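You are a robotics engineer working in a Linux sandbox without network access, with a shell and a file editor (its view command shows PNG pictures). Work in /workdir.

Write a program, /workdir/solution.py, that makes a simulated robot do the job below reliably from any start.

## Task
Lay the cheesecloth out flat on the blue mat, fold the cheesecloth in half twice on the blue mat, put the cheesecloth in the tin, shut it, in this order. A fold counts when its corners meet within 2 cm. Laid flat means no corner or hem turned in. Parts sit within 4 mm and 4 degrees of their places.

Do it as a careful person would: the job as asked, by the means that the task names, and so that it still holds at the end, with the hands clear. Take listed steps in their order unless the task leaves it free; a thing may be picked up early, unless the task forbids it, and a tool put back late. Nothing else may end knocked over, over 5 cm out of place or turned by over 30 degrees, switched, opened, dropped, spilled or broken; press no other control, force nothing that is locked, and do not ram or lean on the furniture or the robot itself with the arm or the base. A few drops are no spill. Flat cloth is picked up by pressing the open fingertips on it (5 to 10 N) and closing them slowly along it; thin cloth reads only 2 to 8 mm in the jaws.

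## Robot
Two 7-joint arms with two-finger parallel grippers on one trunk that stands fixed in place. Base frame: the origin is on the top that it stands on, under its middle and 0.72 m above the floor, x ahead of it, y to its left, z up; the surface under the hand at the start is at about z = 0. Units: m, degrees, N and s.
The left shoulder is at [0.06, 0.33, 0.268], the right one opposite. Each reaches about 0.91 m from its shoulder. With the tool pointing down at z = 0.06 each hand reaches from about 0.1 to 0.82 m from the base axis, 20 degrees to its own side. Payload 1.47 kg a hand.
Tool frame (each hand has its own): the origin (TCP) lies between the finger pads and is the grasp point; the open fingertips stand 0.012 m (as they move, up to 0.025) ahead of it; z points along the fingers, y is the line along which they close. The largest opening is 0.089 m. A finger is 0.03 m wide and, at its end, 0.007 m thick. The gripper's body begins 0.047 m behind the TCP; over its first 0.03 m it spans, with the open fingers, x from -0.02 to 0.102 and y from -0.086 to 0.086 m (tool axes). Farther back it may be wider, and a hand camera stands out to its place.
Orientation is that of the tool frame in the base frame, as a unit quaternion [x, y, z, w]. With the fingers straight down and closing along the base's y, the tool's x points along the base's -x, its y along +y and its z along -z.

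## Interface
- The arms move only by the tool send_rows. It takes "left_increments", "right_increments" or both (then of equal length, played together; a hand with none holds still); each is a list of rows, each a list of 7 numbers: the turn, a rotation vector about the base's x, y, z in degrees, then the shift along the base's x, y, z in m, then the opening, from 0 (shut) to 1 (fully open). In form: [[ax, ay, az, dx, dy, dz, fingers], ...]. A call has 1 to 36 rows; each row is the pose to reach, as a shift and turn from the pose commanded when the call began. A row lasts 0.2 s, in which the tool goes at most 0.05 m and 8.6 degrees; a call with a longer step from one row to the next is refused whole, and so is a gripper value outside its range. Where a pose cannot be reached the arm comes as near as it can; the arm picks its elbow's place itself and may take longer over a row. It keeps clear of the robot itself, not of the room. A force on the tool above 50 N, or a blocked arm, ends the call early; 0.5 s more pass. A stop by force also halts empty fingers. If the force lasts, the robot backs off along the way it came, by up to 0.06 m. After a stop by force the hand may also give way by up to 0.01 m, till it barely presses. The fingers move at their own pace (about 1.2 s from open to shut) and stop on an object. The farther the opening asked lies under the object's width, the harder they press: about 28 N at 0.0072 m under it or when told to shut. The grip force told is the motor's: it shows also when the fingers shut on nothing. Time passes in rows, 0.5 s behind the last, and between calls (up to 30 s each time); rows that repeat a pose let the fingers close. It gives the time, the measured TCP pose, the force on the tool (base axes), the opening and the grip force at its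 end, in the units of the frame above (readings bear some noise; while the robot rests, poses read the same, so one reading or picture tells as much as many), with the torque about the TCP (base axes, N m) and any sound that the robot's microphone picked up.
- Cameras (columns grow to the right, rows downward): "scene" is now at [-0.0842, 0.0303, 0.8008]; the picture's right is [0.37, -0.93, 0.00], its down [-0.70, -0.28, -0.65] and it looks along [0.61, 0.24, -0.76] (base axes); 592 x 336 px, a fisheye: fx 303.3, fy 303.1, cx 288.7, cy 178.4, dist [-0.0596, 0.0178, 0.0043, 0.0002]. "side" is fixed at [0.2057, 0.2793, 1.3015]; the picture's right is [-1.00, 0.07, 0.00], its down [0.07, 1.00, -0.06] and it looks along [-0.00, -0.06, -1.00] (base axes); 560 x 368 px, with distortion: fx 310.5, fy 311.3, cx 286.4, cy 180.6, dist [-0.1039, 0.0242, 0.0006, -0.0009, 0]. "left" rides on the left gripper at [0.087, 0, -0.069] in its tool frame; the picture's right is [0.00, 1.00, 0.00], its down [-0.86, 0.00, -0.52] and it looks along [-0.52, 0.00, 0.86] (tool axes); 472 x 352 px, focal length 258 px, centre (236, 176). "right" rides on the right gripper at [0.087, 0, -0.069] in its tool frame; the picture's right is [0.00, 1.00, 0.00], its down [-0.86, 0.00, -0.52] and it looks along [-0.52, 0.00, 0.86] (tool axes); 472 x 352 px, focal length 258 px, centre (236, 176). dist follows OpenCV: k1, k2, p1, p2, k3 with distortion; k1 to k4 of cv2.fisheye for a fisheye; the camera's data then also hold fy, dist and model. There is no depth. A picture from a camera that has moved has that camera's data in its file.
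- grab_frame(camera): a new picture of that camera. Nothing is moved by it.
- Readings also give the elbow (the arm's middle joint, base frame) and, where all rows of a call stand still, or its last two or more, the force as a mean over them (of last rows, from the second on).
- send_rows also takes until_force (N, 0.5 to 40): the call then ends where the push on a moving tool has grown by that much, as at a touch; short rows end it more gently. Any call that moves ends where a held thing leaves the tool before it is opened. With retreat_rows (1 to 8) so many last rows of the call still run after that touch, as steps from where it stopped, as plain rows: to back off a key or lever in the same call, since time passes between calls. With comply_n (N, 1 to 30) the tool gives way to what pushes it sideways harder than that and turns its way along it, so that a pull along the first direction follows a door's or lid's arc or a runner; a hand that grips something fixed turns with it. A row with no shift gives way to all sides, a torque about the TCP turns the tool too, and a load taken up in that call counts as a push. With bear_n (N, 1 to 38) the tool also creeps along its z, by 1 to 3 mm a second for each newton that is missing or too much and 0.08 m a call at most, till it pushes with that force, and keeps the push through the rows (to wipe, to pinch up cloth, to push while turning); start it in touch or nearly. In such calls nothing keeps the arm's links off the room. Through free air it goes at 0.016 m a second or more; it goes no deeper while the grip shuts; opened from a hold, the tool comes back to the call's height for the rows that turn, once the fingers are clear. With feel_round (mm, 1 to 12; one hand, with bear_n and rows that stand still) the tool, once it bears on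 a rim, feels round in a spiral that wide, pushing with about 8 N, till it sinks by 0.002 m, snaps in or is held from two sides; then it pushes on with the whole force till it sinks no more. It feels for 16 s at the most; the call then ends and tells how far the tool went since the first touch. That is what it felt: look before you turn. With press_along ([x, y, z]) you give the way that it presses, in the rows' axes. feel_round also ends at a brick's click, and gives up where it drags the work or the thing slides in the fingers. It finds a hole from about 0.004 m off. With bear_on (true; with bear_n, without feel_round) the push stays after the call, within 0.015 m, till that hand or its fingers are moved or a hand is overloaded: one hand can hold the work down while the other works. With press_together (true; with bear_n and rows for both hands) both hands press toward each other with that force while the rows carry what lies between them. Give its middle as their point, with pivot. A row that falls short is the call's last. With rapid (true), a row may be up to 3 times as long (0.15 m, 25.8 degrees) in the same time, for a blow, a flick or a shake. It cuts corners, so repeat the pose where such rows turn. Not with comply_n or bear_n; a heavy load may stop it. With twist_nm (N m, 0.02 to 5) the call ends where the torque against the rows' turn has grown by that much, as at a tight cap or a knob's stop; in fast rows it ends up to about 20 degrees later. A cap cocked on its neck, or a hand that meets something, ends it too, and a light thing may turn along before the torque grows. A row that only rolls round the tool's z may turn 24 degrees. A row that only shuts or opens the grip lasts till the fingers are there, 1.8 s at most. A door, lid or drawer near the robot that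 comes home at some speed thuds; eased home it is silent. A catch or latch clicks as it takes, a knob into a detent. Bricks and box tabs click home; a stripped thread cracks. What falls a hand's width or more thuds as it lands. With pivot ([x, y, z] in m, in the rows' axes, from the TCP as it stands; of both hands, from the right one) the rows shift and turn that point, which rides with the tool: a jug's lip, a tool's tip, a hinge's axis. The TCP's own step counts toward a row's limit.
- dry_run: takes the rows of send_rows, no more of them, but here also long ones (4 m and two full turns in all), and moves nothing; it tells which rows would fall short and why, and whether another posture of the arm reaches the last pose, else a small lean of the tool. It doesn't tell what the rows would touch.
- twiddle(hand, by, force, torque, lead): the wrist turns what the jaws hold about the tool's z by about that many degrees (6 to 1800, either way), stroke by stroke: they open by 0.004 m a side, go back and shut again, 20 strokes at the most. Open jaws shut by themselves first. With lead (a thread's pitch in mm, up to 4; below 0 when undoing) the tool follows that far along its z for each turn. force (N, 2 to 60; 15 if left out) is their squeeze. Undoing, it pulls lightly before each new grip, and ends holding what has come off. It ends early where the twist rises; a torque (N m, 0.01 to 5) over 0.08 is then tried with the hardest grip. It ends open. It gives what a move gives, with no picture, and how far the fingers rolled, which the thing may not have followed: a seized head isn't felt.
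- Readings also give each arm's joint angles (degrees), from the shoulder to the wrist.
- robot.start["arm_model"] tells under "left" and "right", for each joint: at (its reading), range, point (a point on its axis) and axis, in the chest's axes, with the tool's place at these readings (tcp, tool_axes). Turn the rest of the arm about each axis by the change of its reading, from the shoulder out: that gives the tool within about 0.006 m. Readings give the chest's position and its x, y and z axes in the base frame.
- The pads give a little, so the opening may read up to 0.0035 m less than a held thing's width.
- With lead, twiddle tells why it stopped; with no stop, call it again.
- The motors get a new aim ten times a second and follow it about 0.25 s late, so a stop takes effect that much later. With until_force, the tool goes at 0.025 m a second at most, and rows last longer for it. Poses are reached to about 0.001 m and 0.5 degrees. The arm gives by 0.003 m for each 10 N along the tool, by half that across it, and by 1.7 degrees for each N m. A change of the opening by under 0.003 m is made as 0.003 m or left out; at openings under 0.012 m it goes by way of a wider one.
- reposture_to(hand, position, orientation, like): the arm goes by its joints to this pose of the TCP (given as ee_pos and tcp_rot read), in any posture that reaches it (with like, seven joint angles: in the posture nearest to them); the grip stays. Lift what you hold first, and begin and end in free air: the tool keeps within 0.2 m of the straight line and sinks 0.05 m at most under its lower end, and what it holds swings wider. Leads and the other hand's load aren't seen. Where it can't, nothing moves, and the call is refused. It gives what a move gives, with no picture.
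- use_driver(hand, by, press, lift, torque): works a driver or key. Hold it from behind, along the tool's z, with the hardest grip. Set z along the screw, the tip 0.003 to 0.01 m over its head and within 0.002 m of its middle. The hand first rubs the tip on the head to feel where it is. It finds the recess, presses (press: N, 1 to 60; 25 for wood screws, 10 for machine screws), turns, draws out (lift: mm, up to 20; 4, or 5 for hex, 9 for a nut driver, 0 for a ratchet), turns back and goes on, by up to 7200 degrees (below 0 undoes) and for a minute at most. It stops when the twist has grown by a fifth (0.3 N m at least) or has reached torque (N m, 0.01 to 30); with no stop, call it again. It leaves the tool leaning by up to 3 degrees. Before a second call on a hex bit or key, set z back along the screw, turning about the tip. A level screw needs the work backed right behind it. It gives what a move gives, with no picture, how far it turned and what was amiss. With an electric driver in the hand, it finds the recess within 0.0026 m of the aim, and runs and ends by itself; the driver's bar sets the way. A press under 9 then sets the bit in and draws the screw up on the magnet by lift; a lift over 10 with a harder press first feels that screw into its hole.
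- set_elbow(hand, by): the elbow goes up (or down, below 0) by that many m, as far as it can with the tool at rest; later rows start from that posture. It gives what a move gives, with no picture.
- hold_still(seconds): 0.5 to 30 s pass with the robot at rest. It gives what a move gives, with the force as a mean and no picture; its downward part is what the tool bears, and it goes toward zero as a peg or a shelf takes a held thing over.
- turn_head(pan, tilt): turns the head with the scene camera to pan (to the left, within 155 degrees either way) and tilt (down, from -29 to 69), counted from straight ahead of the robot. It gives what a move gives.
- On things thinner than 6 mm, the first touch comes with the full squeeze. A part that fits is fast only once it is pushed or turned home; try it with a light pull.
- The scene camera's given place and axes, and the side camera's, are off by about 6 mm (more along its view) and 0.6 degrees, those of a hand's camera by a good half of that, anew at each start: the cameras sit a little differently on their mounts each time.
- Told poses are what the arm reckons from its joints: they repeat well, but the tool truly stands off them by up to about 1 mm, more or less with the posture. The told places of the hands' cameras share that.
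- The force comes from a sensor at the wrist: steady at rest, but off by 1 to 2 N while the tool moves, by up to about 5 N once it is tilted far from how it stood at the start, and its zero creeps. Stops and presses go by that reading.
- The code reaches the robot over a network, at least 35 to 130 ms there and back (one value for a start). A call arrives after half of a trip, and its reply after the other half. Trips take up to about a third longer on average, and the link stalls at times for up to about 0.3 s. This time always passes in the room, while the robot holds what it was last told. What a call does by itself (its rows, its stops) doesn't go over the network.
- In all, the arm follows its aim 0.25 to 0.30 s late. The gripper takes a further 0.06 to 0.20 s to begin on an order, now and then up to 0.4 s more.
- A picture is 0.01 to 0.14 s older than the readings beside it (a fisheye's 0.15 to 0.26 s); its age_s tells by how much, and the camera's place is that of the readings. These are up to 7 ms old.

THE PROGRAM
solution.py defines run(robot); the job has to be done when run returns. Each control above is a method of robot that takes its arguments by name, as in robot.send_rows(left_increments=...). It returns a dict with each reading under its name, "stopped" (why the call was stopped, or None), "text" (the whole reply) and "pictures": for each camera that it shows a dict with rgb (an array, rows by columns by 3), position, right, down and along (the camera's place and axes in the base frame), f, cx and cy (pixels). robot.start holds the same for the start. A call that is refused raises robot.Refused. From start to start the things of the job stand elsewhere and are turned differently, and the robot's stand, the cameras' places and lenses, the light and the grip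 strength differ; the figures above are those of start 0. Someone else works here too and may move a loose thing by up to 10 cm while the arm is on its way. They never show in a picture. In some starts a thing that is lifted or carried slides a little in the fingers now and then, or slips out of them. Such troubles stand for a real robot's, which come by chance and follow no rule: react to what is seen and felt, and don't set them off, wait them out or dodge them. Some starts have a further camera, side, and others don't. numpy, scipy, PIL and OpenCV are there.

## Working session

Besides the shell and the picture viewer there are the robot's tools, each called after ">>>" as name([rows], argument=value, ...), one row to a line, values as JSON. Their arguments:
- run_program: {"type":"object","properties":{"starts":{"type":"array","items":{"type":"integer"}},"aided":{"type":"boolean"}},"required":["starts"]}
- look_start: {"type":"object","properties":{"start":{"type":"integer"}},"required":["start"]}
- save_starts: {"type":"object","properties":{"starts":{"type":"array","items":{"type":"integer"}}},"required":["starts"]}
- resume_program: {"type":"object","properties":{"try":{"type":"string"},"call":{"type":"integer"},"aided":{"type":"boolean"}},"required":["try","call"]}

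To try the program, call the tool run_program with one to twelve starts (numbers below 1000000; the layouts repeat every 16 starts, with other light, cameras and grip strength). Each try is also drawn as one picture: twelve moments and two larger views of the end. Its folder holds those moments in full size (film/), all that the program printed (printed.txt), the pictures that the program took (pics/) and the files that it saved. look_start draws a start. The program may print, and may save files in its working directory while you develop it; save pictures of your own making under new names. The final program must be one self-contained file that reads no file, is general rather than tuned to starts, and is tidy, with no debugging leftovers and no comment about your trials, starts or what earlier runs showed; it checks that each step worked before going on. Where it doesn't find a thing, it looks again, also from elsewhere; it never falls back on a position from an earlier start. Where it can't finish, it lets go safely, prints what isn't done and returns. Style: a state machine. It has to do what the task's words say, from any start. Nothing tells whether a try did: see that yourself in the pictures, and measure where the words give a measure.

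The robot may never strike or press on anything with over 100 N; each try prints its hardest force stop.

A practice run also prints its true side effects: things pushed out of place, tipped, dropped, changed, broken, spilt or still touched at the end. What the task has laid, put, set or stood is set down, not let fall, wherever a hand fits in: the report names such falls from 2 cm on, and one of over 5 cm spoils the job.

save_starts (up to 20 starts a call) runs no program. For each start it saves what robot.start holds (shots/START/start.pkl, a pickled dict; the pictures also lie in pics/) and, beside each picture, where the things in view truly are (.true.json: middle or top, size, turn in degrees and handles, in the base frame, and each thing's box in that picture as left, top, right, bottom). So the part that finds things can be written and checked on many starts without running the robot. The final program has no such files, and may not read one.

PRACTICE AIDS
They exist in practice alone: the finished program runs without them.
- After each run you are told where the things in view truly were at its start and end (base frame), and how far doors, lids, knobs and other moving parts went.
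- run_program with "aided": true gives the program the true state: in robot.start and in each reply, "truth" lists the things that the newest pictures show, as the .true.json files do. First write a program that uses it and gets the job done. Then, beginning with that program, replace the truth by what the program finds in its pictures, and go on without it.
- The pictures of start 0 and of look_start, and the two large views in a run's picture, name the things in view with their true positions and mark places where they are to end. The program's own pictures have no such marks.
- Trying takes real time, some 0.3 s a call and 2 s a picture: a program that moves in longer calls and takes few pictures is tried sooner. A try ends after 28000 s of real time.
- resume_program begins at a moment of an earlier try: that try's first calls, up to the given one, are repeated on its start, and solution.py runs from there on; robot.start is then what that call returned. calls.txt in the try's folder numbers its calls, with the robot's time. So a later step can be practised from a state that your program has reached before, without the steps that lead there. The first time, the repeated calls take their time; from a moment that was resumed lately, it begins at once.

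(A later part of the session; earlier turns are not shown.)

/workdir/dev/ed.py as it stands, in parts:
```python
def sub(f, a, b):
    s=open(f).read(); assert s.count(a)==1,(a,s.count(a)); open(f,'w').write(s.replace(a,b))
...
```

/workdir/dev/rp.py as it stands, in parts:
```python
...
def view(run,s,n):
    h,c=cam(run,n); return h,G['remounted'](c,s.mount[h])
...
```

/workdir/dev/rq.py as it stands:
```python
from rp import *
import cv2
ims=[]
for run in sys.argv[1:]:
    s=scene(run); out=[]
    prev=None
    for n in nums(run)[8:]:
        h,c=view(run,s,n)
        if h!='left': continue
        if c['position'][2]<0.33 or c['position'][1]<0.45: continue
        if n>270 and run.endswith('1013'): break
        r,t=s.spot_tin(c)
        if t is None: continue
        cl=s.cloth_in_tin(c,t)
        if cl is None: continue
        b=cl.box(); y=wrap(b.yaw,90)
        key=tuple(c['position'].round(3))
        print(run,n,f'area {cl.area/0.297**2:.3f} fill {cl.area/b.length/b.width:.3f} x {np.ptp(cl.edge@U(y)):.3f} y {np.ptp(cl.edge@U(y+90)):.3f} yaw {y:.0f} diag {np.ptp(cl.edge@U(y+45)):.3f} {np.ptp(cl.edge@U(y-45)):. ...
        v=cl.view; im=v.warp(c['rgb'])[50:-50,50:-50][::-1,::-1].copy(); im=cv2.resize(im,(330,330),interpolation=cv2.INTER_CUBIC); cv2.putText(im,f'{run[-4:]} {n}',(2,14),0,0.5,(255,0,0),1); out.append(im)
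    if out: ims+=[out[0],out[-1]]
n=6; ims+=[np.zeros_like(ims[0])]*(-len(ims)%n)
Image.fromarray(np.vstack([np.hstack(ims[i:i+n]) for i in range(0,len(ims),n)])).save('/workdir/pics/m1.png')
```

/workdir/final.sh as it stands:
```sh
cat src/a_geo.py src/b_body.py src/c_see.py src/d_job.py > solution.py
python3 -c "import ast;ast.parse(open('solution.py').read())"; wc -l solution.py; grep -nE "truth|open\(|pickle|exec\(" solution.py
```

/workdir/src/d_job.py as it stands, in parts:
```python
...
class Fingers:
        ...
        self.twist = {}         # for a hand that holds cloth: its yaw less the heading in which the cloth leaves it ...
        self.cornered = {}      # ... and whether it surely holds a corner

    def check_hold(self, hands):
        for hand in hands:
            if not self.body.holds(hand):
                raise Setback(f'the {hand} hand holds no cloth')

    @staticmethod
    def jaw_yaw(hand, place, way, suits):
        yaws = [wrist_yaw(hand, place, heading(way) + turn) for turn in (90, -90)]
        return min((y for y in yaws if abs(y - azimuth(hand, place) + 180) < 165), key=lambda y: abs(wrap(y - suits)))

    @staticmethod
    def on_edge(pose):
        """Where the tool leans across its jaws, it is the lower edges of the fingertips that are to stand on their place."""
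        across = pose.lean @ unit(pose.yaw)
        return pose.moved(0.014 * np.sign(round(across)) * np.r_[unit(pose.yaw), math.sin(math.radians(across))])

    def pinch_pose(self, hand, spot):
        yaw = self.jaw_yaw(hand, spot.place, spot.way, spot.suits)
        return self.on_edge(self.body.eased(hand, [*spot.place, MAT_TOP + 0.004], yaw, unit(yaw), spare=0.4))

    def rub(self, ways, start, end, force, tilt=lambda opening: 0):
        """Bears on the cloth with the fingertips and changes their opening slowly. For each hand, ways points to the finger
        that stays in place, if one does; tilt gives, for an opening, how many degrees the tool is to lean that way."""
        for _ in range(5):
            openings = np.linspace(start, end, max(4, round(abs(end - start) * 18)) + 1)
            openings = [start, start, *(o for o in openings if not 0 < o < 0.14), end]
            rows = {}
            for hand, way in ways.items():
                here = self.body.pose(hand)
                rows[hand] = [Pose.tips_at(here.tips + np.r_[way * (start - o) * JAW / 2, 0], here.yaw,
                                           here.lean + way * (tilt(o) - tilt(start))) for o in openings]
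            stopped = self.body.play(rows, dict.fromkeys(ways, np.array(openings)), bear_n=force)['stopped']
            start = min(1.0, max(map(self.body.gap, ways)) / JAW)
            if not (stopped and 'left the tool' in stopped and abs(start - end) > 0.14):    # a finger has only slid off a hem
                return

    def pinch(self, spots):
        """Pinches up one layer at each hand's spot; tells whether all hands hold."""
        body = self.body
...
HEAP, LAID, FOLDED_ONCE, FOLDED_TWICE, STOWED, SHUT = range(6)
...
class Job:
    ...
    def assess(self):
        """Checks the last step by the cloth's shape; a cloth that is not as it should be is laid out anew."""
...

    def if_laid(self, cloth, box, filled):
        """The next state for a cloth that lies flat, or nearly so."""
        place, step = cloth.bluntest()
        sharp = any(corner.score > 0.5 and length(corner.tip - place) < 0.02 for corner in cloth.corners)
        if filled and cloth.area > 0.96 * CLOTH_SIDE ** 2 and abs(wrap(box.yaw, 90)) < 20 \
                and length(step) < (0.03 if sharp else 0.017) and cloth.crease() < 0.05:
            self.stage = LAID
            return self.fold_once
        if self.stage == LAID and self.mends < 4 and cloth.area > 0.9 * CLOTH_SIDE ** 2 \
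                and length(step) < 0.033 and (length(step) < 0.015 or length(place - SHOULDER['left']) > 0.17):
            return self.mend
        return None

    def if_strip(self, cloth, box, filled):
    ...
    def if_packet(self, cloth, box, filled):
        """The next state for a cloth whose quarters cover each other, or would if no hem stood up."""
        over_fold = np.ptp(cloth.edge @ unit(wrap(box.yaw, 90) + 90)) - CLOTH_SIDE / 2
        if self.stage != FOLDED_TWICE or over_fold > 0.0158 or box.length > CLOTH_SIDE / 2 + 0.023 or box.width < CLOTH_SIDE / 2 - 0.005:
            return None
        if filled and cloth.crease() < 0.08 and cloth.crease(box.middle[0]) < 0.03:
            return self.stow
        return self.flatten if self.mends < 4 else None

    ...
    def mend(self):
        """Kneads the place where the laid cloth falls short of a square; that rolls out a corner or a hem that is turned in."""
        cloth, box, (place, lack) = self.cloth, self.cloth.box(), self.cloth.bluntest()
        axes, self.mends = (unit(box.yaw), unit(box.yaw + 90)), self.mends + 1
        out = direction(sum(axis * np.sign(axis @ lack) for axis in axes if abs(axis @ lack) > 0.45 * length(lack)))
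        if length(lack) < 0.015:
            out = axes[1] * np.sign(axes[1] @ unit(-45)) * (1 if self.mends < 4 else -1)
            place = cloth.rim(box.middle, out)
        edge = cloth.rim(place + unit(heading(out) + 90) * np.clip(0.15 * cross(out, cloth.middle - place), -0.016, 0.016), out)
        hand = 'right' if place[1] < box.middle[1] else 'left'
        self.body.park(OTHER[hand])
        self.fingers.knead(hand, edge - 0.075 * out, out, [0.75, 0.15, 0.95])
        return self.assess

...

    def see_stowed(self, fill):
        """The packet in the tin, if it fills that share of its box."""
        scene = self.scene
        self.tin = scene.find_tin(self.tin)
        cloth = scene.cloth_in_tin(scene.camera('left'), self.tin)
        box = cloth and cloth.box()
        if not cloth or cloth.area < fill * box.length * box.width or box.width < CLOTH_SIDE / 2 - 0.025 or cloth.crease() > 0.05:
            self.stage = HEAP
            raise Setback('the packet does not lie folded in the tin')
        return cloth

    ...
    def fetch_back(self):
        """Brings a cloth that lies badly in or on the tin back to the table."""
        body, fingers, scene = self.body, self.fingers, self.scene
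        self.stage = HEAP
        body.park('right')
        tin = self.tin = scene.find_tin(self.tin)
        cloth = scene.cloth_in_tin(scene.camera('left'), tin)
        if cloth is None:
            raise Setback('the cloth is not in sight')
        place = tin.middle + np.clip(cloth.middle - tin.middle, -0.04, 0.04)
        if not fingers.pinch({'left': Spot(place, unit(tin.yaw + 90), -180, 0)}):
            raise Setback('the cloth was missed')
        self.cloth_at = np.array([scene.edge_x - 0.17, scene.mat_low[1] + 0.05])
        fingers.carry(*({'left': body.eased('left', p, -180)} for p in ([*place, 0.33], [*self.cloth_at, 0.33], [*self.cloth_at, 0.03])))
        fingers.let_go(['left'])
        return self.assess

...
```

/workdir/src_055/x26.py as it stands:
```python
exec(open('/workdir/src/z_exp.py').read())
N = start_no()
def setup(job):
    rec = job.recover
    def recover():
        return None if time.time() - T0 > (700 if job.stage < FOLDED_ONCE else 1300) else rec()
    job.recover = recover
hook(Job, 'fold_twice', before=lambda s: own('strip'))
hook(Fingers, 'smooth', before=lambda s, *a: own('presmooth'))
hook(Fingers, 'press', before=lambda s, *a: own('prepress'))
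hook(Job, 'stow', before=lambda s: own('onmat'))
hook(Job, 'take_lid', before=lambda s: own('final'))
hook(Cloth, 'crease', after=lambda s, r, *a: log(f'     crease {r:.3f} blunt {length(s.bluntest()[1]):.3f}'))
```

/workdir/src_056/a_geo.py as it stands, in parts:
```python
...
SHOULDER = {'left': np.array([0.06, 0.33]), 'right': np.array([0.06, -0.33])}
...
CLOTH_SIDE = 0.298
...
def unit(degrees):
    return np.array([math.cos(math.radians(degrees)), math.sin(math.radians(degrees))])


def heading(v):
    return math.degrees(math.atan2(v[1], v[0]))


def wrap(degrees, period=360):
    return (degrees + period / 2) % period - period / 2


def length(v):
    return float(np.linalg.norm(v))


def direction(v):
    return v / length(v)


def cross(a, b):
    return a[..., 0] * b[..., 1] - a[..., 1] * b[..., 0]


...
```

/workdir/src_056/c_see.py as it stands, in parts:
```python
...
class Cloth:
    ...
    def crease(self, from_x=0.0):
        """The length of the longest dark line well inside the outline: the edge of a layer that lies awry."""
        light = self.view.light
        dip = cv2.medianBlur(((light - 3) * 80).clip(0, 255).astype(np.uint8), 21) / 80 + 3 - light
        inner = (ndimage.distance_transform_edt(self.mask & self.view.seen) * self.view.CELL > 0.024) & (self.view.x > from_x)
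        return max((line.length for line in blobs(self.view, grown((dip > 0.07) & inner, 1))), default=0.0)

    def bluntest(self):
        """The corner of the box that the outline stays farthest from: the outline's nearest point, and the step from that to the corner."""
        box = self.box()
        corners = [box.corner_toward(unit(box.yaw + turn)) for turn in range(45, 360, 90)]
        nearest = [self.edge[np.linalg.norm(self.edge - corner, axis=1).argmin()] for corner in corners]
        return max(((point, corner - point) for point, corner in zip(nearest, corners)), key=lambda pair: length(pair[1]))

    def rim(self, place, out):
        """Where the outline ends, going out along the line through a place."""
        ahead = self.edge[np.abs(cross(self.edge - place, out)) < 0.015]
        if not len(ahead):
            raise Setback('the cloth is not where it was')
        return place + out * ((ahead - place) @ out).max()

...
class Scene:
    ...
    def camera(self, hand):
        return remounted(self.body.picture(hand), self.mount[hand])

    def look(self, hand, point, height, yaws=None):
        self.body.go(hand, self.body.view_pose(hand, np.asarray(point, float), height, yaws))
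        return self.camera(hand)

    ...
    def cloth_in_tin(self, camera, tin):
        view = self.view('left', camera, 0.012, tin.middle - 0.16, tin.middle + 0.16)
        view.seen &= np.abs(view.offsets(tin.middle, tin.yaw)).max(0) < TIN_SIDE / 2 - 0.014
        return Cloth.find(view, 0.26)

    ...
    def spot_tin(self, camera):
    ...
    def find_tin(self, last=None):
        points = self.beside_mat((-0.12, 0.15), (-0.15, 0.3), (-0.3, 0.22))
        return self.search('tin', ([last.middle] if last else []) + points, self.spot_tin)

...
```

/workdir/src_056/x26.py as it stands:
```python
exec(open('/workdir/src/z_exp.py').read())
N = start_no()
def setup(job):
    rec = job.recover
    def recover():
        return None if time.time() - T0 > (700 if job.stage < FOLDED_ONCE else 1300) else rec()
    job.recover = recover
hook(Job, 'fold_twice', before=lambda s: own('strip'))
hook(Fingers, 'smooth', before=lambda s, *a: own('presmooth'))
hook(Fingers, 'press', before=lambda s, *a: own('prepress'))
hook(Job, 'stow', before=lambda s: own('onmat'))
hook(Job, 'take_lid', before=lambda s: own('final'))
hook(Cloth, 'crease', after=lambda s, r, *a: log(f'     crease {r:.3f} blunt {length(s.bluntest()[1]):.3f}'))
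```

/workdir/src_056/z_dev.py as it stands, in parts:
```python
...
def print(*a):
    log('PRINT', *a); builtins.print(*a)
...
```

View /workdir/pics/m1.png

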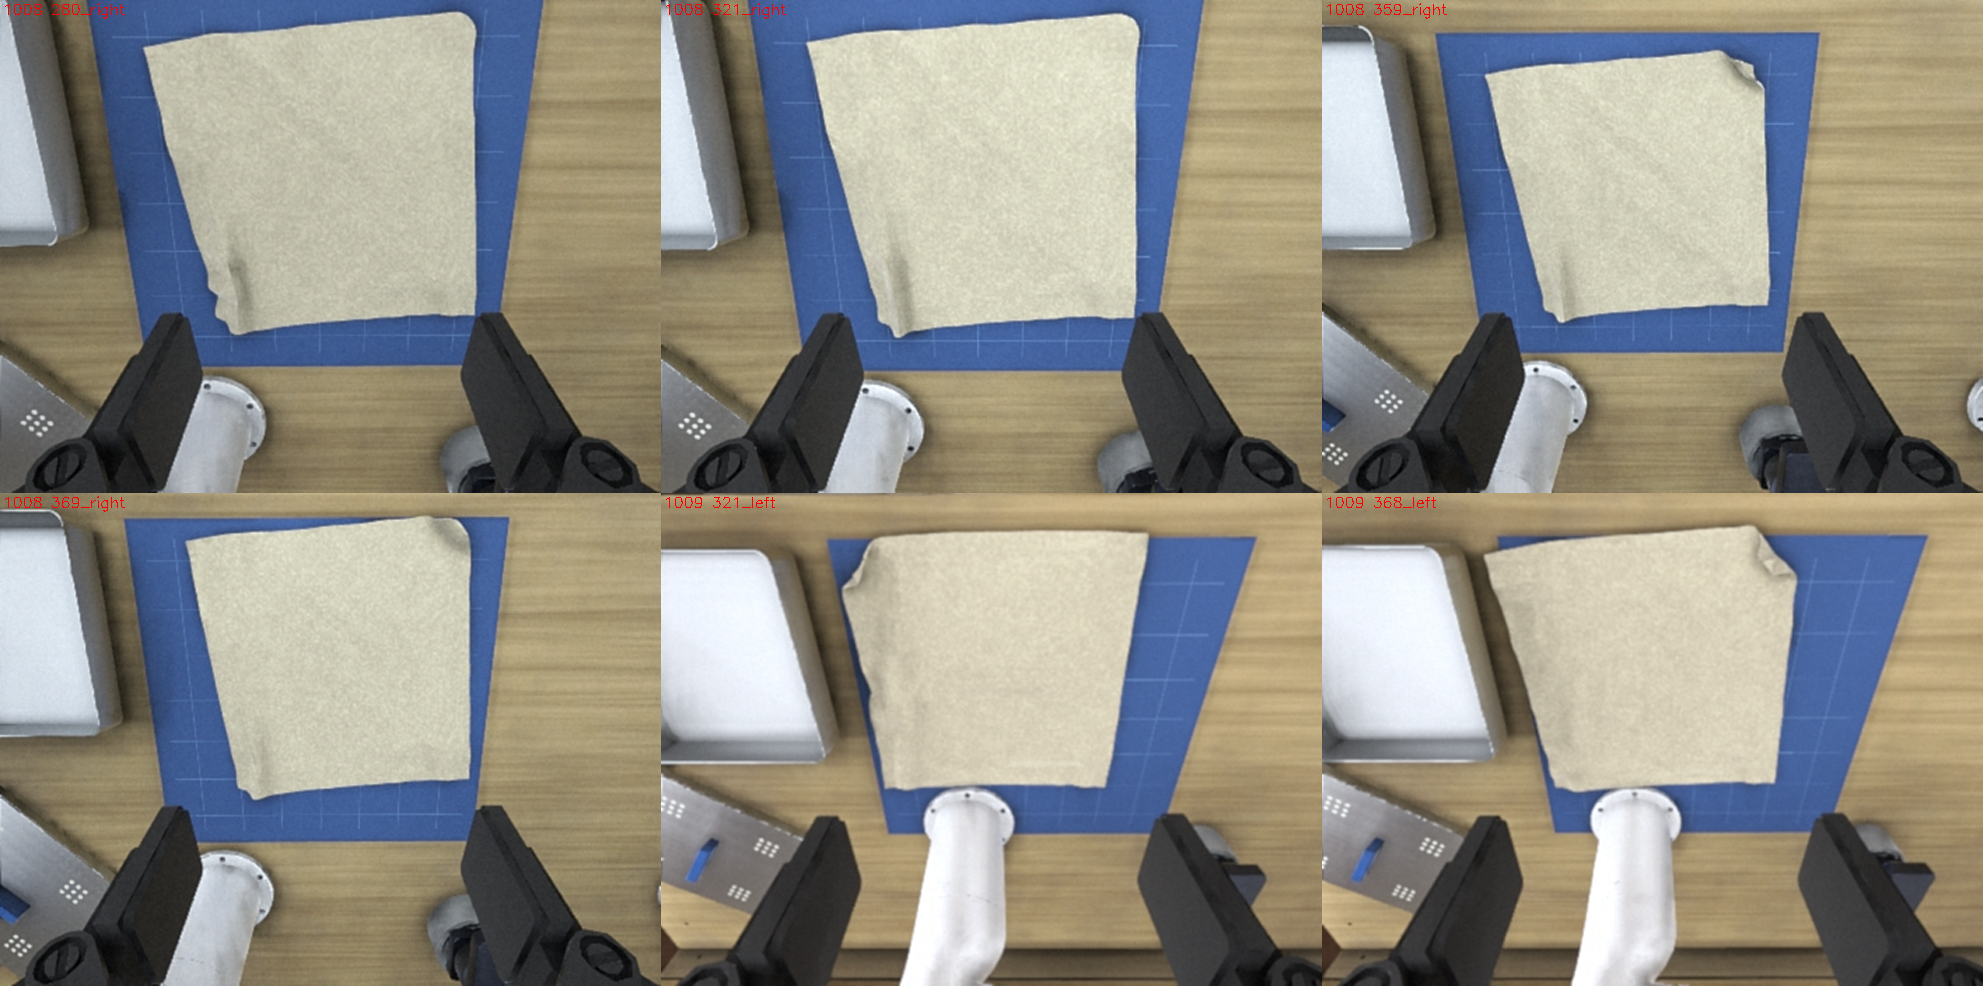

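```bash
cd /workdir && cp -r src src_056b && cd dev && cat ed.py && python3 - <<'E'
from ed import *
sub(C,'''    def bluntest(self):
        """The corner of the box that the outline stays farthest from: the outline's nearest point, and the step from that to the corner."""''',
'''    def shortfalls(self):
        """For each corner of the box, the outline's nearest point and the step from that to the corner; the longest step first."""''')
sub(C,'''        return max(((point, corner - point) for point, corner in zip(nearest, corners)), key=lambda pair: length(pair[1]))''',
'''        return sorted(((point, corner - point) for point, corner in zip(nearest, corners)), key=lambda pair: -length(pair[1]))''')
sub(D,'''    def if_laid(self, cloth, box, filled):
        """The next state for a cloth that lies flat, or nearly so."""
        place, step = cloth.bluntest()
        sharp = any(corner.score > 0.5 and length(corner.tip - place) < 0.02 for corner in cloth.corners)
        if filled and cloth.area > 0.96 * CLOTH_SIDE ** 2 and abs(wrap(box.yaw, 90)) < 20 \\
                and length(step) < (0.03 if sharp else 0.017) and cloth.crease() < 0.05:
            self.stage = LAID
            return self.fold_once
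        if self.stage == LAID and self.mends < 4 and cloth.area > 0.9 * CLOTH_SIDE ** 2 \\
                and length(step) < 0.033 and (length(step) < 0.015 or length(place - SHOULDER['left']) > 0.17):
            return self.mend
        return None
''','''    @staticmethod
    def beside_foot(place):
        return length(place - SHOULDER['left']) < 0.17

    def can_mend(self, place):
        return not self.beside_foot(place) or (place[0] > SHOULDER['left'][0] + 0.115 and self.mends < 2)

    def flaws(self):
        """The shortfalls at which a corner is turned in. Where no hand can get at it, a mere pleat is let pass."""
        def allowed(place):
            sharp = any(corner.score > 0.5 and length(corner.tip - place) < 0.02 for corner in self.cloth.corners)
            return 0.03 if sharp else 0.017 if self.can_mend(place) else 0.027

        return [(place, lack) for place, lack in self.cloth.shortfalls() if length(lack) > allowed(place)]

    def if_laid(self, cloth, box, filled):
        """The next state for a cloth that lies flat, or nearly so."""
        flaws = self.flaws()
        if filled and cloth.area > 0.96 * CLOTH_SIDE ** 2 and abs(wrap(box.yaw, 90)) < 20 and not flaws and cloth.crease() < 0.05:
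            self.stage = LAID
            return self.fold_once
        if self.stage == LAID and self.mends < 6 and cloth.area > 0.9 * CLOTH_SIDE ** 2 \\
                and all(length(lack) < 0.05 and self.can_mend(place) for place, lack in flaws):
            return self.mend
        return None
''')
sub(D,'''        cloth, box, (place, lack) = self.cloth, self.cloth.box(), self.cloth.bluntest()
        axes, self.mends = (unit(box.yaw), unit(box.yaw + 90)), self.mends + 1
        out = direction(sum(axis * np.sign(axis @ lack) for axis in axes if abs(axis @ lack) > 0.45 * length(lack)))
        if length(lack) < 0.015:
            out = axes[1] * np.sign(axes[1] @ unit(-45)) * (1 if self.mends < 4 else -1)
            place = cloth.rim(box.middle, out)
        edge = cloth.rim(place + unit(heading(out) + 90) * np.clip(0.15 * cross(out, cloth.middle - place), -0.016, 0.016), out)
        hand = 'right' if place[1] < box.middle[1] else 'left'
''','''        cloth, box = self.cloth, self.cloth.box()
        place, lack = next(pair for pair in self.flaws() + cloth.shortfalls() if self.can_mend(pair[0]))
        axes, self.mends = (unit(wrap(box.yaw, 90)), unit(wrap(box.yaw, 90) + 90)), self.mends + 1
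        out = direction(sum(axis * np.sign(axis @ lack) for axis in axes if abs(axis @ lack) > 0.45 * length(lack)))
        if length(lack) < 0.015:
            out = axes[1] * (1 if self.mends % 3 == 0 else -1)
            place = cloth.rim(box.middle, out)
        elif self.beside_foot(place):
            out = axes[1]
        edge = cloth.rim(place + unit(heading(out) + 90) * np.clip(0.15 * cross(out, cloth.middle - place), -0.016, 0.016), out)
        hand = 'right' if place[1] < box.middle[1] or self.beside_foot(place) else 'left'
''')
sub(D,'''        over_fold = np.ptp(cloth.edge @ unit(wrap(box.yaw, 90) + 90)) - CLOTH_SIDE / 2
''','''        far_half = cloth.edge[cloth.edge[:, 0] > box.middle[0]]
        over_fold = np.ptp(far_half @ unit(wrap(box.yaw, 90) + 90)) - CLOTH_SIDE / 2
''')
sub(D,'''cloth.crease() < 0.08 and cloth.crease(box.middle[0]) < 0.03:''','''cloth.crease() < (0.05 if self.mends < 4 else 0.07) and cloth.crease(box.middle[0]) < 0.03:''')
sub(D,'''    def see_stowed(self, fill):
        """The packet in the tin, if it fills that share of its box."""
        scene = self.scene
        self.tin = scene.find_tin(self.tin)
        cloth = scene.cloth_in_tin(scene.camera('left'), self.tin)
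        box = cloth and cloth.box()
''','''    def look_into_tin(self):
        """The cloth in the tin. Where cloth hangs over the rim and hides it, the tin is taken to stand where it was just seen."""
        scene = self.scene
        try:
            self.tin = scene.find_tin(self.tin)
        except Setback:
            if self.tin is None:
                raise
            scene.look('left', self.tin.middle, 0.38, [-135, -180, -90])
        return scene.cloth_in_tin(scene.camera('left'), self.tin)

    def see_stowed(self, fill):
        """The packet in the tin, if it fills that share of its box."""
        cloth = self.look_into_tin()
        box = cloth and cloth.box()
''')
sub(D,'''        tin = self.tin = scene.find_tin(self.tin)
        cloth = scene.cloth_in_tin(scene.camera('left'), tin)
        if cloth is None:''','''        cloth, tin = self.look_into_tin(), self.tin
        if cloth is None:''')
E
cd .. && grep -n bluntest src/*.py; sh final.sh; cd dev; python3 - <<'E'
from rp import *
J=G['Job']
class Fake:
    def park(s,h): pass
    def knead(s,*a): print('      knead',a[0],a[1].round(3),a[2].round(2))
for run,stage,ns in (('056_start1008',1,(236,278,319,359,369)),('056_start1009',1,(76,315,362,408)),('056_start1019',1,(108,181,191)),('056_start1009',3,(131,142,144)),('056_start1013',3,(145,148,246)),('056_start1008',3,(127,)),('056_start1011',3,(129,))):
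    s=scene(run)
    for n in ns:
      for mends in ((0,2) if stage==1 else (1,)):
        j=J.__new__(J); j.scene=s; j.stage=stage; j.mends=mends; j.body=j.fingers=Fake()
        h,c=view(run,s,n); cl=s.cloth(h,c); j.find_cloth=lambda: cl
        try: st=j.assess()
        except G['Setback'] as e: st=None
        b=cl.box(); far=cl.edge[cl.edge[:,0]>b.middle[0]]
        print(run,n,mends,st and st.__name__, round(np.ptp(far@U(wrap(b.yaw,90)+90))-.149,4) if stage==3 else '')
        if st and st.__name__=='mend': st()
run='056_start1013'; s=scene(run); r,t=s.spot_tin(view(run,s,248)[1]); print(t)
for n in (266,270,273):
    cl=s.cloth_in_tin(view(run,s,n)[1],t); b=cl.box(); print(n,cl.area/b.length/b.width,b,cl.crease())
E
```

```text
def sub(f, a, b):
    s=open(f).read(); assert s.count(a)==1,(a,s.count(a)); open(f,'w').write(s.replace(a,b))
A,B,C,D='/workdir/src/a_geo.py','/workdir/src/b_body.py','/workdir/src/c_see.py','/workdir/src/d_job.py'
src/x18.py:18:hook(Cloth, 'crease', after=lambda s, r: log(f'     crease {r:.3f} blunt {length(s.bluntest()[1]):.3f}'))
src/x19.py:18:hook(Cloth, 'crease', after=lambda s, r: log(f'     crease {r:.3f} blunt {length(s.bluntest()[1]):.3f}'))
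src/x21.py:16:hook(Cloth, 'crease', after=lambda s, r: log(f'     crease {r:.3f} blunt {length(s.bluntest()[1]):.3f}'))
src/x22.py:30:hook(Cloth, 'crease', after=lambda s, r: log(f'     crease {r:.3f} blunt {length(s.bluntest()[1]):.3f}'))
src/x23.py:15:hook(Cloth, 'crease', after=lambda s, r, *a: log(f'     crease {r:.3f} blunt {length(s.bluntest()[1]):.3f}'))
src/x24.py:43:hook(Cloth, 'crease', after=lambda s, r, *a: log(f'     crease {r:.3f} blunt {length(s.bluntest()[1]):.3f}'))
src/x25.py:18:hook(Cloth, 'crease', after=lambda s, r, *a: log(f'     crease {r:.3f} blunt {length(s.bluntest()[1]):.3f}'))
src/x26.py:13:hook(Cloth, 'crease', after=lambda s, r, *a: log(f'     crease {r:.3f} blunt {length(s.bluntest()[1]):.3f}'))
1669 solution.py
056_start1008 236 0 None 
056_start1008 236 2 None 
056_start1008 278 0 mend 
      knead right [0.205 0.238] [-0.11  0.99]
056_start1008 278 2 mend 
      knead left [0.329 0.259] [-0.11  0.99]
056_start1008 319 0 mend 
      knead right [0.208 0.234] [-0.11  0.99]
056_start1008 319 2 None 
056_start1008 359 0 mend 
      knead right [0.427 0.118] [ 0.78 -0.62]
056_start1008 359 2 mend 
      knead right [0.427 0.118] [ 0.78 -0.62]
056_start1008 369 0 mend 
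      knead right [0.234 0.229] [-0.1  1. ]
056_start1008 369 2 mend 
      knead right [0.456 0.102] [ 0.77 -0.63]
056_start1009 76 0 fold_once 
056_start1009 76 2 fold_once 
056_start1009 315 0 mend 
      knead left [0.349 0.367] [0.7  0.72]
056_start1009 315 2 mend 
      knead left [0.349 0.367] [0.7  0.72]
056_start1009 362 0 mend 
      knead right [0.354 0.244] [ 0.75 -0.66]
056_start1009 362 2 mend 
      knead right [0.354 0.244] [ 0.75 -0.66]
056_start1009 408 0 mend 
      knead right [0.341 0.233] [ 0.73 -0.68]
056_start1009 408 2 mend 
      knead right [0.341 0.233] [ 0.73 -0.68]
056_start1019 108 0 None 
056_start1019 108 2 None 
056_start1019 181 0 mend 
      knead right [0.472 0.114] [ 0.01 -1.  ]
056_start1019 181 2 mend 
      knead right [0.472 0.114] [ 0.01 -1.  ]
056_start1019 191 0 fold_once 
056_start1019 191 2 fold_once 
056_start1009 131 1 flatten 0.007
056_start1009 142 1 None 0.0158
056_start1009 144 1 stow 0.0142
056_start1013 145 1 None 0.0161
056_start1013 148 1 stow 0.0152
056_start1013 246 1 flatten 0.0121
056_start1008 127 1 stow 0.0096
056_start1011 129 1 stow 0.013
Box(middle=array([0.4027136 , 0.59018936]), yaw=np.float64(0.2156132341442927), length=np.float64(0.2165402990536968), width=np.float64(0.2165402990536968), top=0.0)
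266 0.7689629721898359 Box(middle=array([0.36800641, 0.57792224]), yaw=90.36262348370961, length=0.1639017582529351, width=0.11842800055183689, top=0.0) 0.03856642872615231
270 0.7640472521828454 Box(middle=array([0.3677136 , 0.57868936]), yaw=90.0, length=0.16499999999999998, width=0.118, top=0.0) 0.03881031859528898
273 0.7677117318812879 Box(middle=array([0.36800469, 0.57790503]), yaw=90.36033671843799, length=0.16386463739074447, width=0.11842531573207211, top=0.0) 0.0400484590168497
```

```bash
cd /workdir && sed -i 's/over_fold > 0.0158/over_fold > 0.016/' src/d_job.py && sed -i 's/s.bluntest()\[1\]/s.shortfalls()[0][1]/' src/x26.py && sh build.sh x26 && (timeout 100 python3 dev/mock.py 3 | tail -3 & timeout 100 python3 dev/mock.py 6 | tail -3; wait); sh final.sh; cp -r src src_057; cp solution.py solution_057.py; python3 -m pyflakes solution.py 2>/dev/null | head; grep -c "truth\|hook" solution.py
```

```text
The cloth lies folded in the shut tin.
['check_shut'] 32
The cloth lies folded in the shut tin.
['check_shut'] 32
1669 solution.py
0
```

>>> run_program(starts=[2000,2001,2002,2003,2004,2005,2006,2011,2012,2013,2014,2015])

```text
start 2000: the program ran to its end; ended at 288 s after 142 calls; force stops 0; side effects: none; picture: runs/057_start2000/film.png
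truly, at the start (base frame, m): cheesecloth middle [0.357, -0.159, 0.017], its own corners [[0.275, -0.187, 0.003], [0.284, -0.099, 0.001], [0.316, -0.063, 0.001], [0.497, -0.163, 0.002]], 32% lying open; blue mat top [0.325, 0.2, 0.003], turned 90.0 degrees; tin top [0.402, 0.54, 0.004], turned 90.0 degrees; tin lid middle [0.073, 0.624, 0.02], turned 43.0 degrees
truly, at the end (base frame, m): cheesecloth middle [0.399, 0.542, 0.01], its own corners [[0.472, 0.598, 0.005], [0.47, 0.606, 0.005], [0.468, 0.611, 0.009], [0.465, 0.61, 0.016]], 25% lying open; blue mat top [0.325, 0.2, 0.003], turned 90.0 degrees; tin top [0.402, 0.539, 0.004], turned 90.0 degrees; tin lid middle [0.402, 0.537, 0.058], turned 90.0 degrees; tin middle [0.402, 0.539, 0.025], turned 90.0 degrees
The cloth lies folded in the shut tin.

start 2001: the program ran to its end; ended at 329 s after 165 calls; force stops 0; side effects: none; picture: runs/057_start2001/film.png
truly, at the start (base frame, m): cheesecloth middle [0.208, -0.137, 0.018], its own corners [[0.127, -0.19, 0.001], [0.116, -0.099, 0.001], [0.158, -0.024, 0.002], [0.363, -0.167, 0.001]], 37% lying open; blue mat top [0.225, 0.25, 0.003], turned 90.0 degrees; tin top [0.302, 0.59, 0.004], turned 90.0 degrees; tin lid middle [0.008, 0.719, 0.02], turned -37.0 degrees; tin middle [0.302, 0.59, 0.025], turned 90.0 degrees
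truly, at the end (base frame, m): cheesecloth middle [0.297, 0.59, 0.01], its own corners [[0.363, 0.652, 0.005], [0.372, 0.651, 0.007], [0.371, 0.658, 0.017], [0.355, 0.627, 0.024]], 26% lying open; blue mat top [0.225, 0.25, 0.003], turned 90.0 degrees; tin top [0.302, 0.59, 0.004], turned 90.0 degrees; tin lid middle [0.302, 0.589, 0.058], turned -90.0 degrees; tin middle [0.302, 0.59, 0.025], turned 90.0 degrees
The cloth lies folded in the shut tin.

start 2002: the program ran to its end; ended at 416 s after 201 calls; force stops 0; side effects: none; picture: runs/057_start2002/film.png
truly, at the start (base frame, m): cheesecloth middle [0.231, -0.187, 0.016], its own corners [[0.134, -0.193, 0.004], [0.153, -0.105, 0.001], [0.207, -0.071, 0.001], [0.358, -0.258, 0.002]], 36% lying open; blue mat top [0.275, 0.25, 0.003], turned 90.0 degrees; tin top [0.352, 0.59, 0.004], turned 90.0 degrees; tin lid middle [0.025, 0.634, 0.02], turned 78.0 degrees; tin middle [0.352, 0.59, 0.025], turned 90.0 degrees
truly, at the end (base frame, m): cheesecloth middle [0.344, 0.589, 0.01], its own corners [[0.411, 0.655, 0.005], [0.409, 0.657, 0.007], [0.418, 0.657, 0.013], [0.419, 0.64, 0.01]], 26% lying open; blue mat top [0.275, 0.25, 0.003], turned 90.0 degrees; tin lid middle [0.353, 0.59, 0.058], turned 90.0 degrees; tin middle [0.352, 0.59, 0.025], turned 90.0 degrees
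The cloth lies folded in the shut tin.

start 2003: the program ran to its end; ended at 300 s after 151 calls; force stops 0; side effects: none; picture: runs/057_start2003/film.png
truly, at the start (base frame, m): cheesecloth middle [0.307, -0.122, 0.019], its own corners [[0.234, -0.184, 0.001], [0.236, -0.085, 0.001], [0.239, -0.028, 0.008], [0.46, -0.141, 0.002]], 37% lying open; blue mat top [0.275, 0.25, 0.003], turned 90.0 degrees; tin top [0.352, 0.59, 0.004], turned 90.0 degrees; tin lid middle [0.002, 0.628, 0.02], turned 73.0 degrees; tin middle [0.352, 0.59, 0.025], turned 90.0 degrees
truly, at the end (base frame, m): cheesecloth middle [0.346, 0.585, 0.008], its own corners [[0.41, 0.655, 0.005], [0.41, 0.662, 0.008], [0.411, 0.666, 0.01], [0.413, 0.651, 0.012]], 27% lying open; blue mat top [0.275, 0.25, 0.003], turned 90.0 degrees; tin top [0.352, 0.59, 0.004], turned 90.0 degrees; tin lid middle [0.352, 0.589, 0.058], turned 90.0 degrees; tin middle [0.352, 0.59, 0.025], turned 90.0 degrees
The cloth lies folded in the shut tin.

start 2004: the program ran to its end; ended at 318 s after 162 calls; force stops 0; side effects: none; picture: runs/057_start2004/film.png
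truly, at the start (base frame, m): cheesecloth middle [0.307, -0.13, 0.018], its own corners [[0.217, -0.14, 0.001], [0.213, -0.053, 0.001], [0.297, -0.02, 0.001], [0.443, -0.204, 0.001]], 36% lying open; blue mat top [0.325, 0.25, 0.003], turned 90.0 degrees; tin top [0.402, 0.59, 0.004], turned 90.0 degrees; tin lid middle [-0.012, 0.582, 0.02], turned 94.0 degrees; tin middle [0.402, 0.59, 0.025], turned 90.0 degrees
truly, at the end (base frame, m): cheesecloth middle [0.395, 0.59, 0.009], its own corners [[0.465, 0.657, 0.005], [0.464, 0.66, 0.005], [0.464, 0.667, 0.012], [0.464, 0.653, 0.018]], 27% lying open; blue mat top [0.325, 0.25, 0.003], turned 90.0 degrees; tin top [0.402, 0.59, 0.004], turned 90.0 degrees; tin lid middle [0.403, 0.589, 0.058], turned 90.0 degrees; tin middle [0.402, 0.59, 0.025], turned 90.0 degrees
take_lid at 290 s: the handle was missed
The cloth lies folded in the shut tin.

start 2005: the program ran to its end; ended at 320 s after 163 calls; force stops 0; side effects: none; picture: runs/057_start2005/film.png
truly, at the start (base frame, m): cheesecloth middle [0.374, -0.121, 0.015], its own corners [[0.289, -0.143, 0.009], [0.271, -0.061, 0.001], [0.341, -0.014, 0.001], [0.516, -0.134, 0.012]], 34% lying open; blue mat top [0.325, 0.25, 0.003], turned 90.0 degrees; tin top [0.402, 0.59, 0.004], turned 90.0 degrees; tin lid middle [0.088, 0.622, 0.02], turned 164.0 degrees
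truly, at the end (base frame, m): cheesecloth middle [0.405, 0.586, 0.01], its own corners [[0.489, 0.636, 0.005], [0.483, 0.642, 0.007], [0.483, 0.657, 0.008], [0.483, 0.636, 0.016]], 27% lying open; blue mat top [0.325, 0.25, 0.003], turned 90.0 degrees; tin top [0.402, 0.59, 0.004], turned 90.0 degrees; tin lid middle [0.403, 0.589, 0.058], turned -90.0 degrees; tin middle [0.402, 0.59, 0.025], turned 90.0 degrees
stow at 235 s: a layer was missed
The cloth lies folded in the shut tin.

start 2006: the program ran to its end; ended at 297 s after 147 calls; force stops 0; side effects: none; picture: runs/057_start2006/film.png
truly, at the start (base frame, m): cheesecloth middle [0.391, -0.155, 0.019], its own corners [[0.297, -0.158, 0.002], [0.332, -0.068, 0.001], [0.385, -0.034, 0.001], [0.516, -0.242, 0.001]], 36% lying open; blue mat top [0.325, 0.2, 0.003], turned 90.0 degrees; tin top [0.402, 0.54, 0.004], turned 90.0 degrees; tin lid middle [0.097, 0.535, 0.02], turned 104.0 degrees
truly, at the end (base frame, m): cheesecloth middle [0.395, 0.533, 0.009], its own corners [[0.46, 0.579, 0.005], [0.462, 0.605, 0.005], [0.464, 0.612, 0.009], [0.468, 0.589, 0.013]], 27% lying open; blue mat top [0.325, 0.2, 0.003], turned 90.0 degrees; tin top [0.402, 0.54, 0.004], turned 90.0 degrees; tin lid middle [0.402, 0.54, 0.058], turned 90.0 degrees; tin middle [0.402, 0.54, 0.025], turned 90.0 degrees
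The cloth lies folded in the shut tin.

start 2011: the program ran to its end; ended at 369 s after 173 calls; force stops 0; side effects: none; picture: runs/057_start2011/film.png
truly, at the start (base frame, m): cheesecloth middle [0.28, -0.228, 0.017], its own corners [[0.194, -0.245, 0.01], [0.187, -0.164, 0.001], [0.253, -0.112, 0.001], [0.379, -0.243, 0.001]], 28% lying open; blue mat top [0.325, 0.2, 0.003], turned 90.0 degrees; tin top [0.402, 0.54, 0.004], turned 90.0 degrees; tin lid middle [0.104, 0.593, 0.02], turned 138.0 degrees
truly, at the end (base frame, m): cheesecloth middle [0.395, 0.543, 0.01], its own corners [[0.455, 0.613, 0.007], [0.455, 0.616, 0.005], [0.468, 0.611, 0.009], [0.462, 0.617, 0.008]], 26% lying open; blue mat top [0.325, 0.2, 0.003], turned 90.0 degrees; tin top [0.402, 0.54, 0.004], turned 90.0 degrees; tin lid middle [0.402, 0.54, 0.058], turned 90.0 degrees; tin middle [0.402, 0.54, 0.025], turned 90.0 degrees
stow at 284 s: a layer was missed
The cloth lies folded in the shut tin.

start 2012: the program ran to its end; ended at 336 s after 163 calls; force stops 0; side effects: none; picture: runs/057_start2012/film.png
truly, at the start (base frame, m): cheesecloth middle [0.169, -0.117, 0.016], its own corners [[0.076, -0.124, 0.002], [0.077, -0.037, 0.001], [0.181, 0.001, 0.001], [0.295, -0.201, 0.002]], 35% lying open; blue mat top [0.225, 0.25, 0.003], turned 90.0 degrees; tin top [0.302, 0.59, 0.004], turned 90.0 degrees; tin lid middle [0.034, 0.649, 0.02], turned 82.0 degrees; tin middle [0.302, 0.59, 0.025], turned 90.0 degrees
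truly, at the end (base frame, m): cheesecloth middle [0.293, 0.585, 0.008], its own corners [[0.357, 0.657, 0.005], [0.355, 0.661, 0.006], [0.362, 0.655, 0.021], [0.366, 0.646, 0.013]], 27% lying open; blue mat top [0.225, 0.25, 0.003], turned 90.0 degrees; tin top [0.302, 0.59, 0.004], turned 90.0 degrees; tin lid middle [0.303, 0.589, 0.058], turned 90.0 degrees; tin middle [0.302, 0.59, 0.025], turned 90.0 degrees
The cloth lies folded in the shut tin.

start 2013: the program ran to its end; ended at 281 s after 145 calls; force stops 0; side effects: none; picture: runs/057_start2013/film.png
truly, at the start (base frame, m): cheesecloth middle [0.237, -0.185, 0.018], its own corners [[0.155, -0.244, 0.003], [0.156, -0.139, 0.001], [0.166, -0.095, 0.001], [0.389, -0.193, 0.002]], 36% lying open; blue mat top [0.275, 0.15, 0.003], turned 90.0 degrees; tin top [0.352, 0.49, 0.004], turned 90.0 degrees; tin lid middle [0.044, 0.563, 0.02], turned 48.0 degrees
truly, at the end (base frame, m): cheesecloth middle [0.349, 0.487, 0.011], its own corners [[0.401, 0.565, 0.005], [0.418, 0.554, 0.005], [0.414, 0.566, 0.009], [0.414, 0.552, 0.013]], 25% lying open; blue mat top [0.275, 0.15, 0.003], turned 90.0 degrees; tin top [0.352, 0.49, 0.004], turned 90.0 degrees; tin lid middle [0.351, 0.489, 0.058], turned 90.0 degrees; tin middle [0.352, 0.49, 0.025], turned 90.0 degrees
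The cloth lies folded in the shut tin.

start 2014: the program ran to its end; ended at 360 s after 193 calls; force stops 0; side effects: none; picture: runs/057_start2014/film.png
truly, at the start (base frame, m): cheesecloth middle [0.354, -0.195, 0.018], its own corners [[0.252, -0.19, 0.001], [0.313, -0.118, 0.001], [0.398, -0.07, 0.008], [0.459, -0.304, 0.002]], 37% lying open; blue mat top [0.325, 0.15, 0.003], turned 90.0 degrees; tin top [0.402, 0.49, 0.004], turned 90.0 degrees; tin lid middle [0.092, 0.561, 0.02], turned -90.0 degrees
truly, at the end (base frame, m): cheesecloth middle [0.397, 0.482, 0.009], its own corners [[0.455, 0.558, 0.005], [0.457, 0.56, 0.007], [0.463, 0.56, 0.009], [0.451, 0.556, 0.02]], 27% lying open; blue mat top [0.325, 0.15, 0.003], turned 90.0 degrees; tin top [0.402, 0.488, 0.004], turned 90.0 degrees; tin lid middle [0.402, 0.487, 0.058], turned -90.0 degrees; tin middle [0.402, 0.488, 0.025], turned 90.0 degrees
shut at 318 s: stopped in row 10 (left hand): the held thing left the tool; the commanded pose is now the measured one
The cloth lies folded in the shut tin.

start 2015: the program ran to its end; ended at 600 s after 276 calls; force stops 0; side effects: none; picture: runs/057_start2015/film.png
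truly, at the start (base frame, m): cheesecloth middle [0.226, -0.141, 0.019], its own corners [[0.14, -0.136, 0.003], [0.178, -0.038, 0.001], [0.241, -0.032, 0.001], [0.311, -0.211, 0.001]], 27% lying open; blue mat top [0.275, 0.25, 0.003], turned 90.0 degrees; tin top [0.352, 0.59, 0.004], turned 90.0 degrees; tin lid middle [0.039, 0.626, 0.02], turned -162.0 degrees; tin middle [0.352, 0.59, 0.025], turned 90.0 degrees
truly, at the end (base frame, m): cheesecloth middle [0.349, 0.587, 0.012], its own corners [[0.42, 0.648, 0.006], [0.414, 0.663, 0.014], [0.415, 0.652, 0.017], [0.408, 0.653, 0.005]], 25% lying open; blue mat top [0.275, 0.25, 0.003], turned 90.0 degrees; tin top [0.352, 0.59, 0.004], turned 90.0 degrees; tin lid middle [0.352, 0.59, 0.058], turned -90.0 degrees; tin middle [0.352, 0.59, 0.025], turned 90.0 degrees
assess at 130 s: the cloth does not lie as it should
The cloth lies folded in the shut tin.
```

```bash
cd /workdir && cat > dev/spread.py <<'E'
import numpy as np,sys
T={2000:[[472,598,5],[470,606,5],[468,611,9],[465,610,16]],2001:[[363,652,5],[372,651,7],[371,658,17],[355,627,24]],2002:[[411,655,5],[409,657,7],[418,657,13],[419,640,10]],2003:[[410,655,5],[410,662,8],[411,666,10],[413,651,12]],2004:[[465,657,5],[464,660,5],[464,667,12],[464,653,18]],2005:[[489,636,5],[483,642,7],[483,657,8],[483,636,16]],2006:[[460,579,5],[462,605,5],[464,612,9],[468,589,13]],2011:[[455,613,7],[455,616,5],[468,611,9],[462,617,8]],2012:[[357,657,5],[355,661,6],[362,655,21],[366,646,13]],2013:[[401,565,5],[418,554,5],[414,566,9],[414,552,13]],2014:[[455,558,5],[457,560,7],[463,560,9],[451,556,20]],2015:[[420,648,6],[414,663,14],[415,652,17],[408,653,5]]}
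for k,o in T.items():
    o=np.array(o,float); D=o[:,None]-o
    print(k,'2D %.1f 3D %.1f  from mean %.1f'%(np.linalg.norm(D[...,:2],axis=2).max(),np.linalg.norm(D,axis=2).max(),np.linalg.norm(o-o.mean(0),axis=1).max()))
E
python3 dev/spread.py; cd dev; for s in 2000 2001 2002 2003 2004 2005 2006 2011 2012 2013 2014 2015; do echo $s; done | xargs -P2 -I{} python3 -c "from rp import *; scene('057_start{}')"; for s in 2001 2005 2006 2002 2012 2015 2011; do echo == $s; ls ../runs/057_start$s/pics/*.png | sed 's/.*\///; s/.png//' | tail -n +13 | tr '\n' ' '; echo; done; python3 rq.py 057_start{2000,2001,2002,2003,2004,2005,2006,2011,2012,2013,2014,2015} | awk '{a[$1]=$0} END{for(k in a)print a[k]}' | sort
```

```text
2000 2D 13.9 3D 17.7  from mean 9.6
2001 2D 34.9 3D 35.6  from mean 24.9
2002 2D 19.7 3D 19.9  from mean 13.2
2003 2D 15.1 3D 15.3  from mean 8.4
2004 2D 14.0 3D 15.2  from mean 10.2
2005 2D 21.8 3D 22.5  from mean 14.4
2006 2D 33.2 3D 33.5  from mean 17.9
2011 2D 13.9 3D 14.5  from mean 8.8
2012 2D 18.6 3D 19.9  from mean 10.8
2013 2D 20.2 3D 20.2  from mean 12.6
2014 2D 12.6 3D 16.8  from mean 11.5
2015 2D 16.2 3D 18.0  from mean 9.7
== 2001
026_right 038_left 057_left 073_left 093_left 095_left 116_left 120_left 125_left 127_left 137_left 147_left 149_left 153_left 159_left 162_left 170_left 171_left 179_left 180_left 182_left 184_left 187_left 198_left 
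== 2005
026_right 029_right 041_left 058_left 076_right 098_left 102_left 107_left 109_left 120_left 129_left 132_left 135_left 140_left 146_left 149_left 152_left 157_left 160_left 168_left 169_left 177_left 178_left 180_left 182_left 184_left 196_left 
== 2006
026_right 029_right 041_left 058_left 077_right 099_left 104_left 108_left 111_left 121_left 130_left 133_left 135_left 140_left 143_left 150_left 151_left 159_left 160_left 162_left 164_left 166_left 179_left 
== 2002
027_right 040_left 058_left 076_left 092_right 109_left 123_left 140_right 160_left 164_left 168_left 171_left 180_left 189_left 191_left 195_left 199_left 203_left 210_left 211_left 219_left 220_left 222_left 224_left 226_left 238_left 
== 2012
027_right 039_left 058_left 074_left 095_left 097_left 118_left 122_left 127_left 129_left 139_left 148_left 150_left 154_left 159_left 162_left 170_left 171_left 179_left 180_left 182_left 184_left 186_left 198_left 
== 2015
027_right 039_left 055_left 076_right 078_right 080_right 092_left 109_left 125_left 140_right 154_left 171_right 182_right 192_right 205_right 215_right 225_right 243_left 247_left 252_left 254_left 263_left 272_left 274_left 277_left 282_left 285_left 292_left 293_left 301_left 302_left 304_left 306_left 308_left 319_left 
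== 2011
026_right 038_left 056_right 072_left 089_right 111_left 115_left 120_left 122_left 132_left 142_left 145_left 147_left 152_left 159_left 162_left 165_left 170_left 173_left 181_left 182_left 190_left 191_left 193_left 196_left 207_left 
057_start2000 157 area 0.232 fill 0.925 x 0.150 y 0.146 yaw 4 diag 0.197 0.191 crease 0.000
057_start2001 180 area 0.238 fill 0.945 x 0.148 y 0.149 yaw -3 diag 0.200 0.193 crease 0.007
057_start2002 220 area 0.252 fill 0.945 x 0.153 y 0.153 yaw 1 diag 0.201 0.201 crease 0.013
057_start2003 165 area 0.254 fill 0.963 x 0.147 y 0.157 yaw 5 diag 0.203 0.201 crease 0.000
057_start2004 180 area 0.248 fill 0.971 x 0.147 y 0.152 yaw 2 diag 0.203 0.201 crease 0.000
057_start2005 178 area 0.250 fill 0.945 x 0.149 y 0.156 yaw -8 diag 0.204 0.199 crease 0.000
057_start2006 160 area 0.245 fill 0.952 x 0.147 y 0.154 yaw 1 diag 0.204 0.198 crease 0.000
057_start2011 191 area 0.243 fill 0.967 x 0.148 y 0.150 yaw 0 diag 0.201 0.197 crease 0.000
057_start2012 180 area 0.253 fill 0.943 x 0.153 y 0.154 yaw 2 diag 0.198 0.199 crease 0.000
057_start2013 159 area 0.234 fill 0.940 x 0.150 y 0.145 yaw 6 diag 0.199 0.194 crease 0.000
057_start2014 181 area 0.249 fill 0.954 x 0.150 y 0.153 yaw 8 diag 0.202 0.198 crease 0.000
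057_start2015 302 area 0.239 fill 0.940 x 0.146 y 0.154 yaw 2 diag 0.200 0.197 crease 0.000
```

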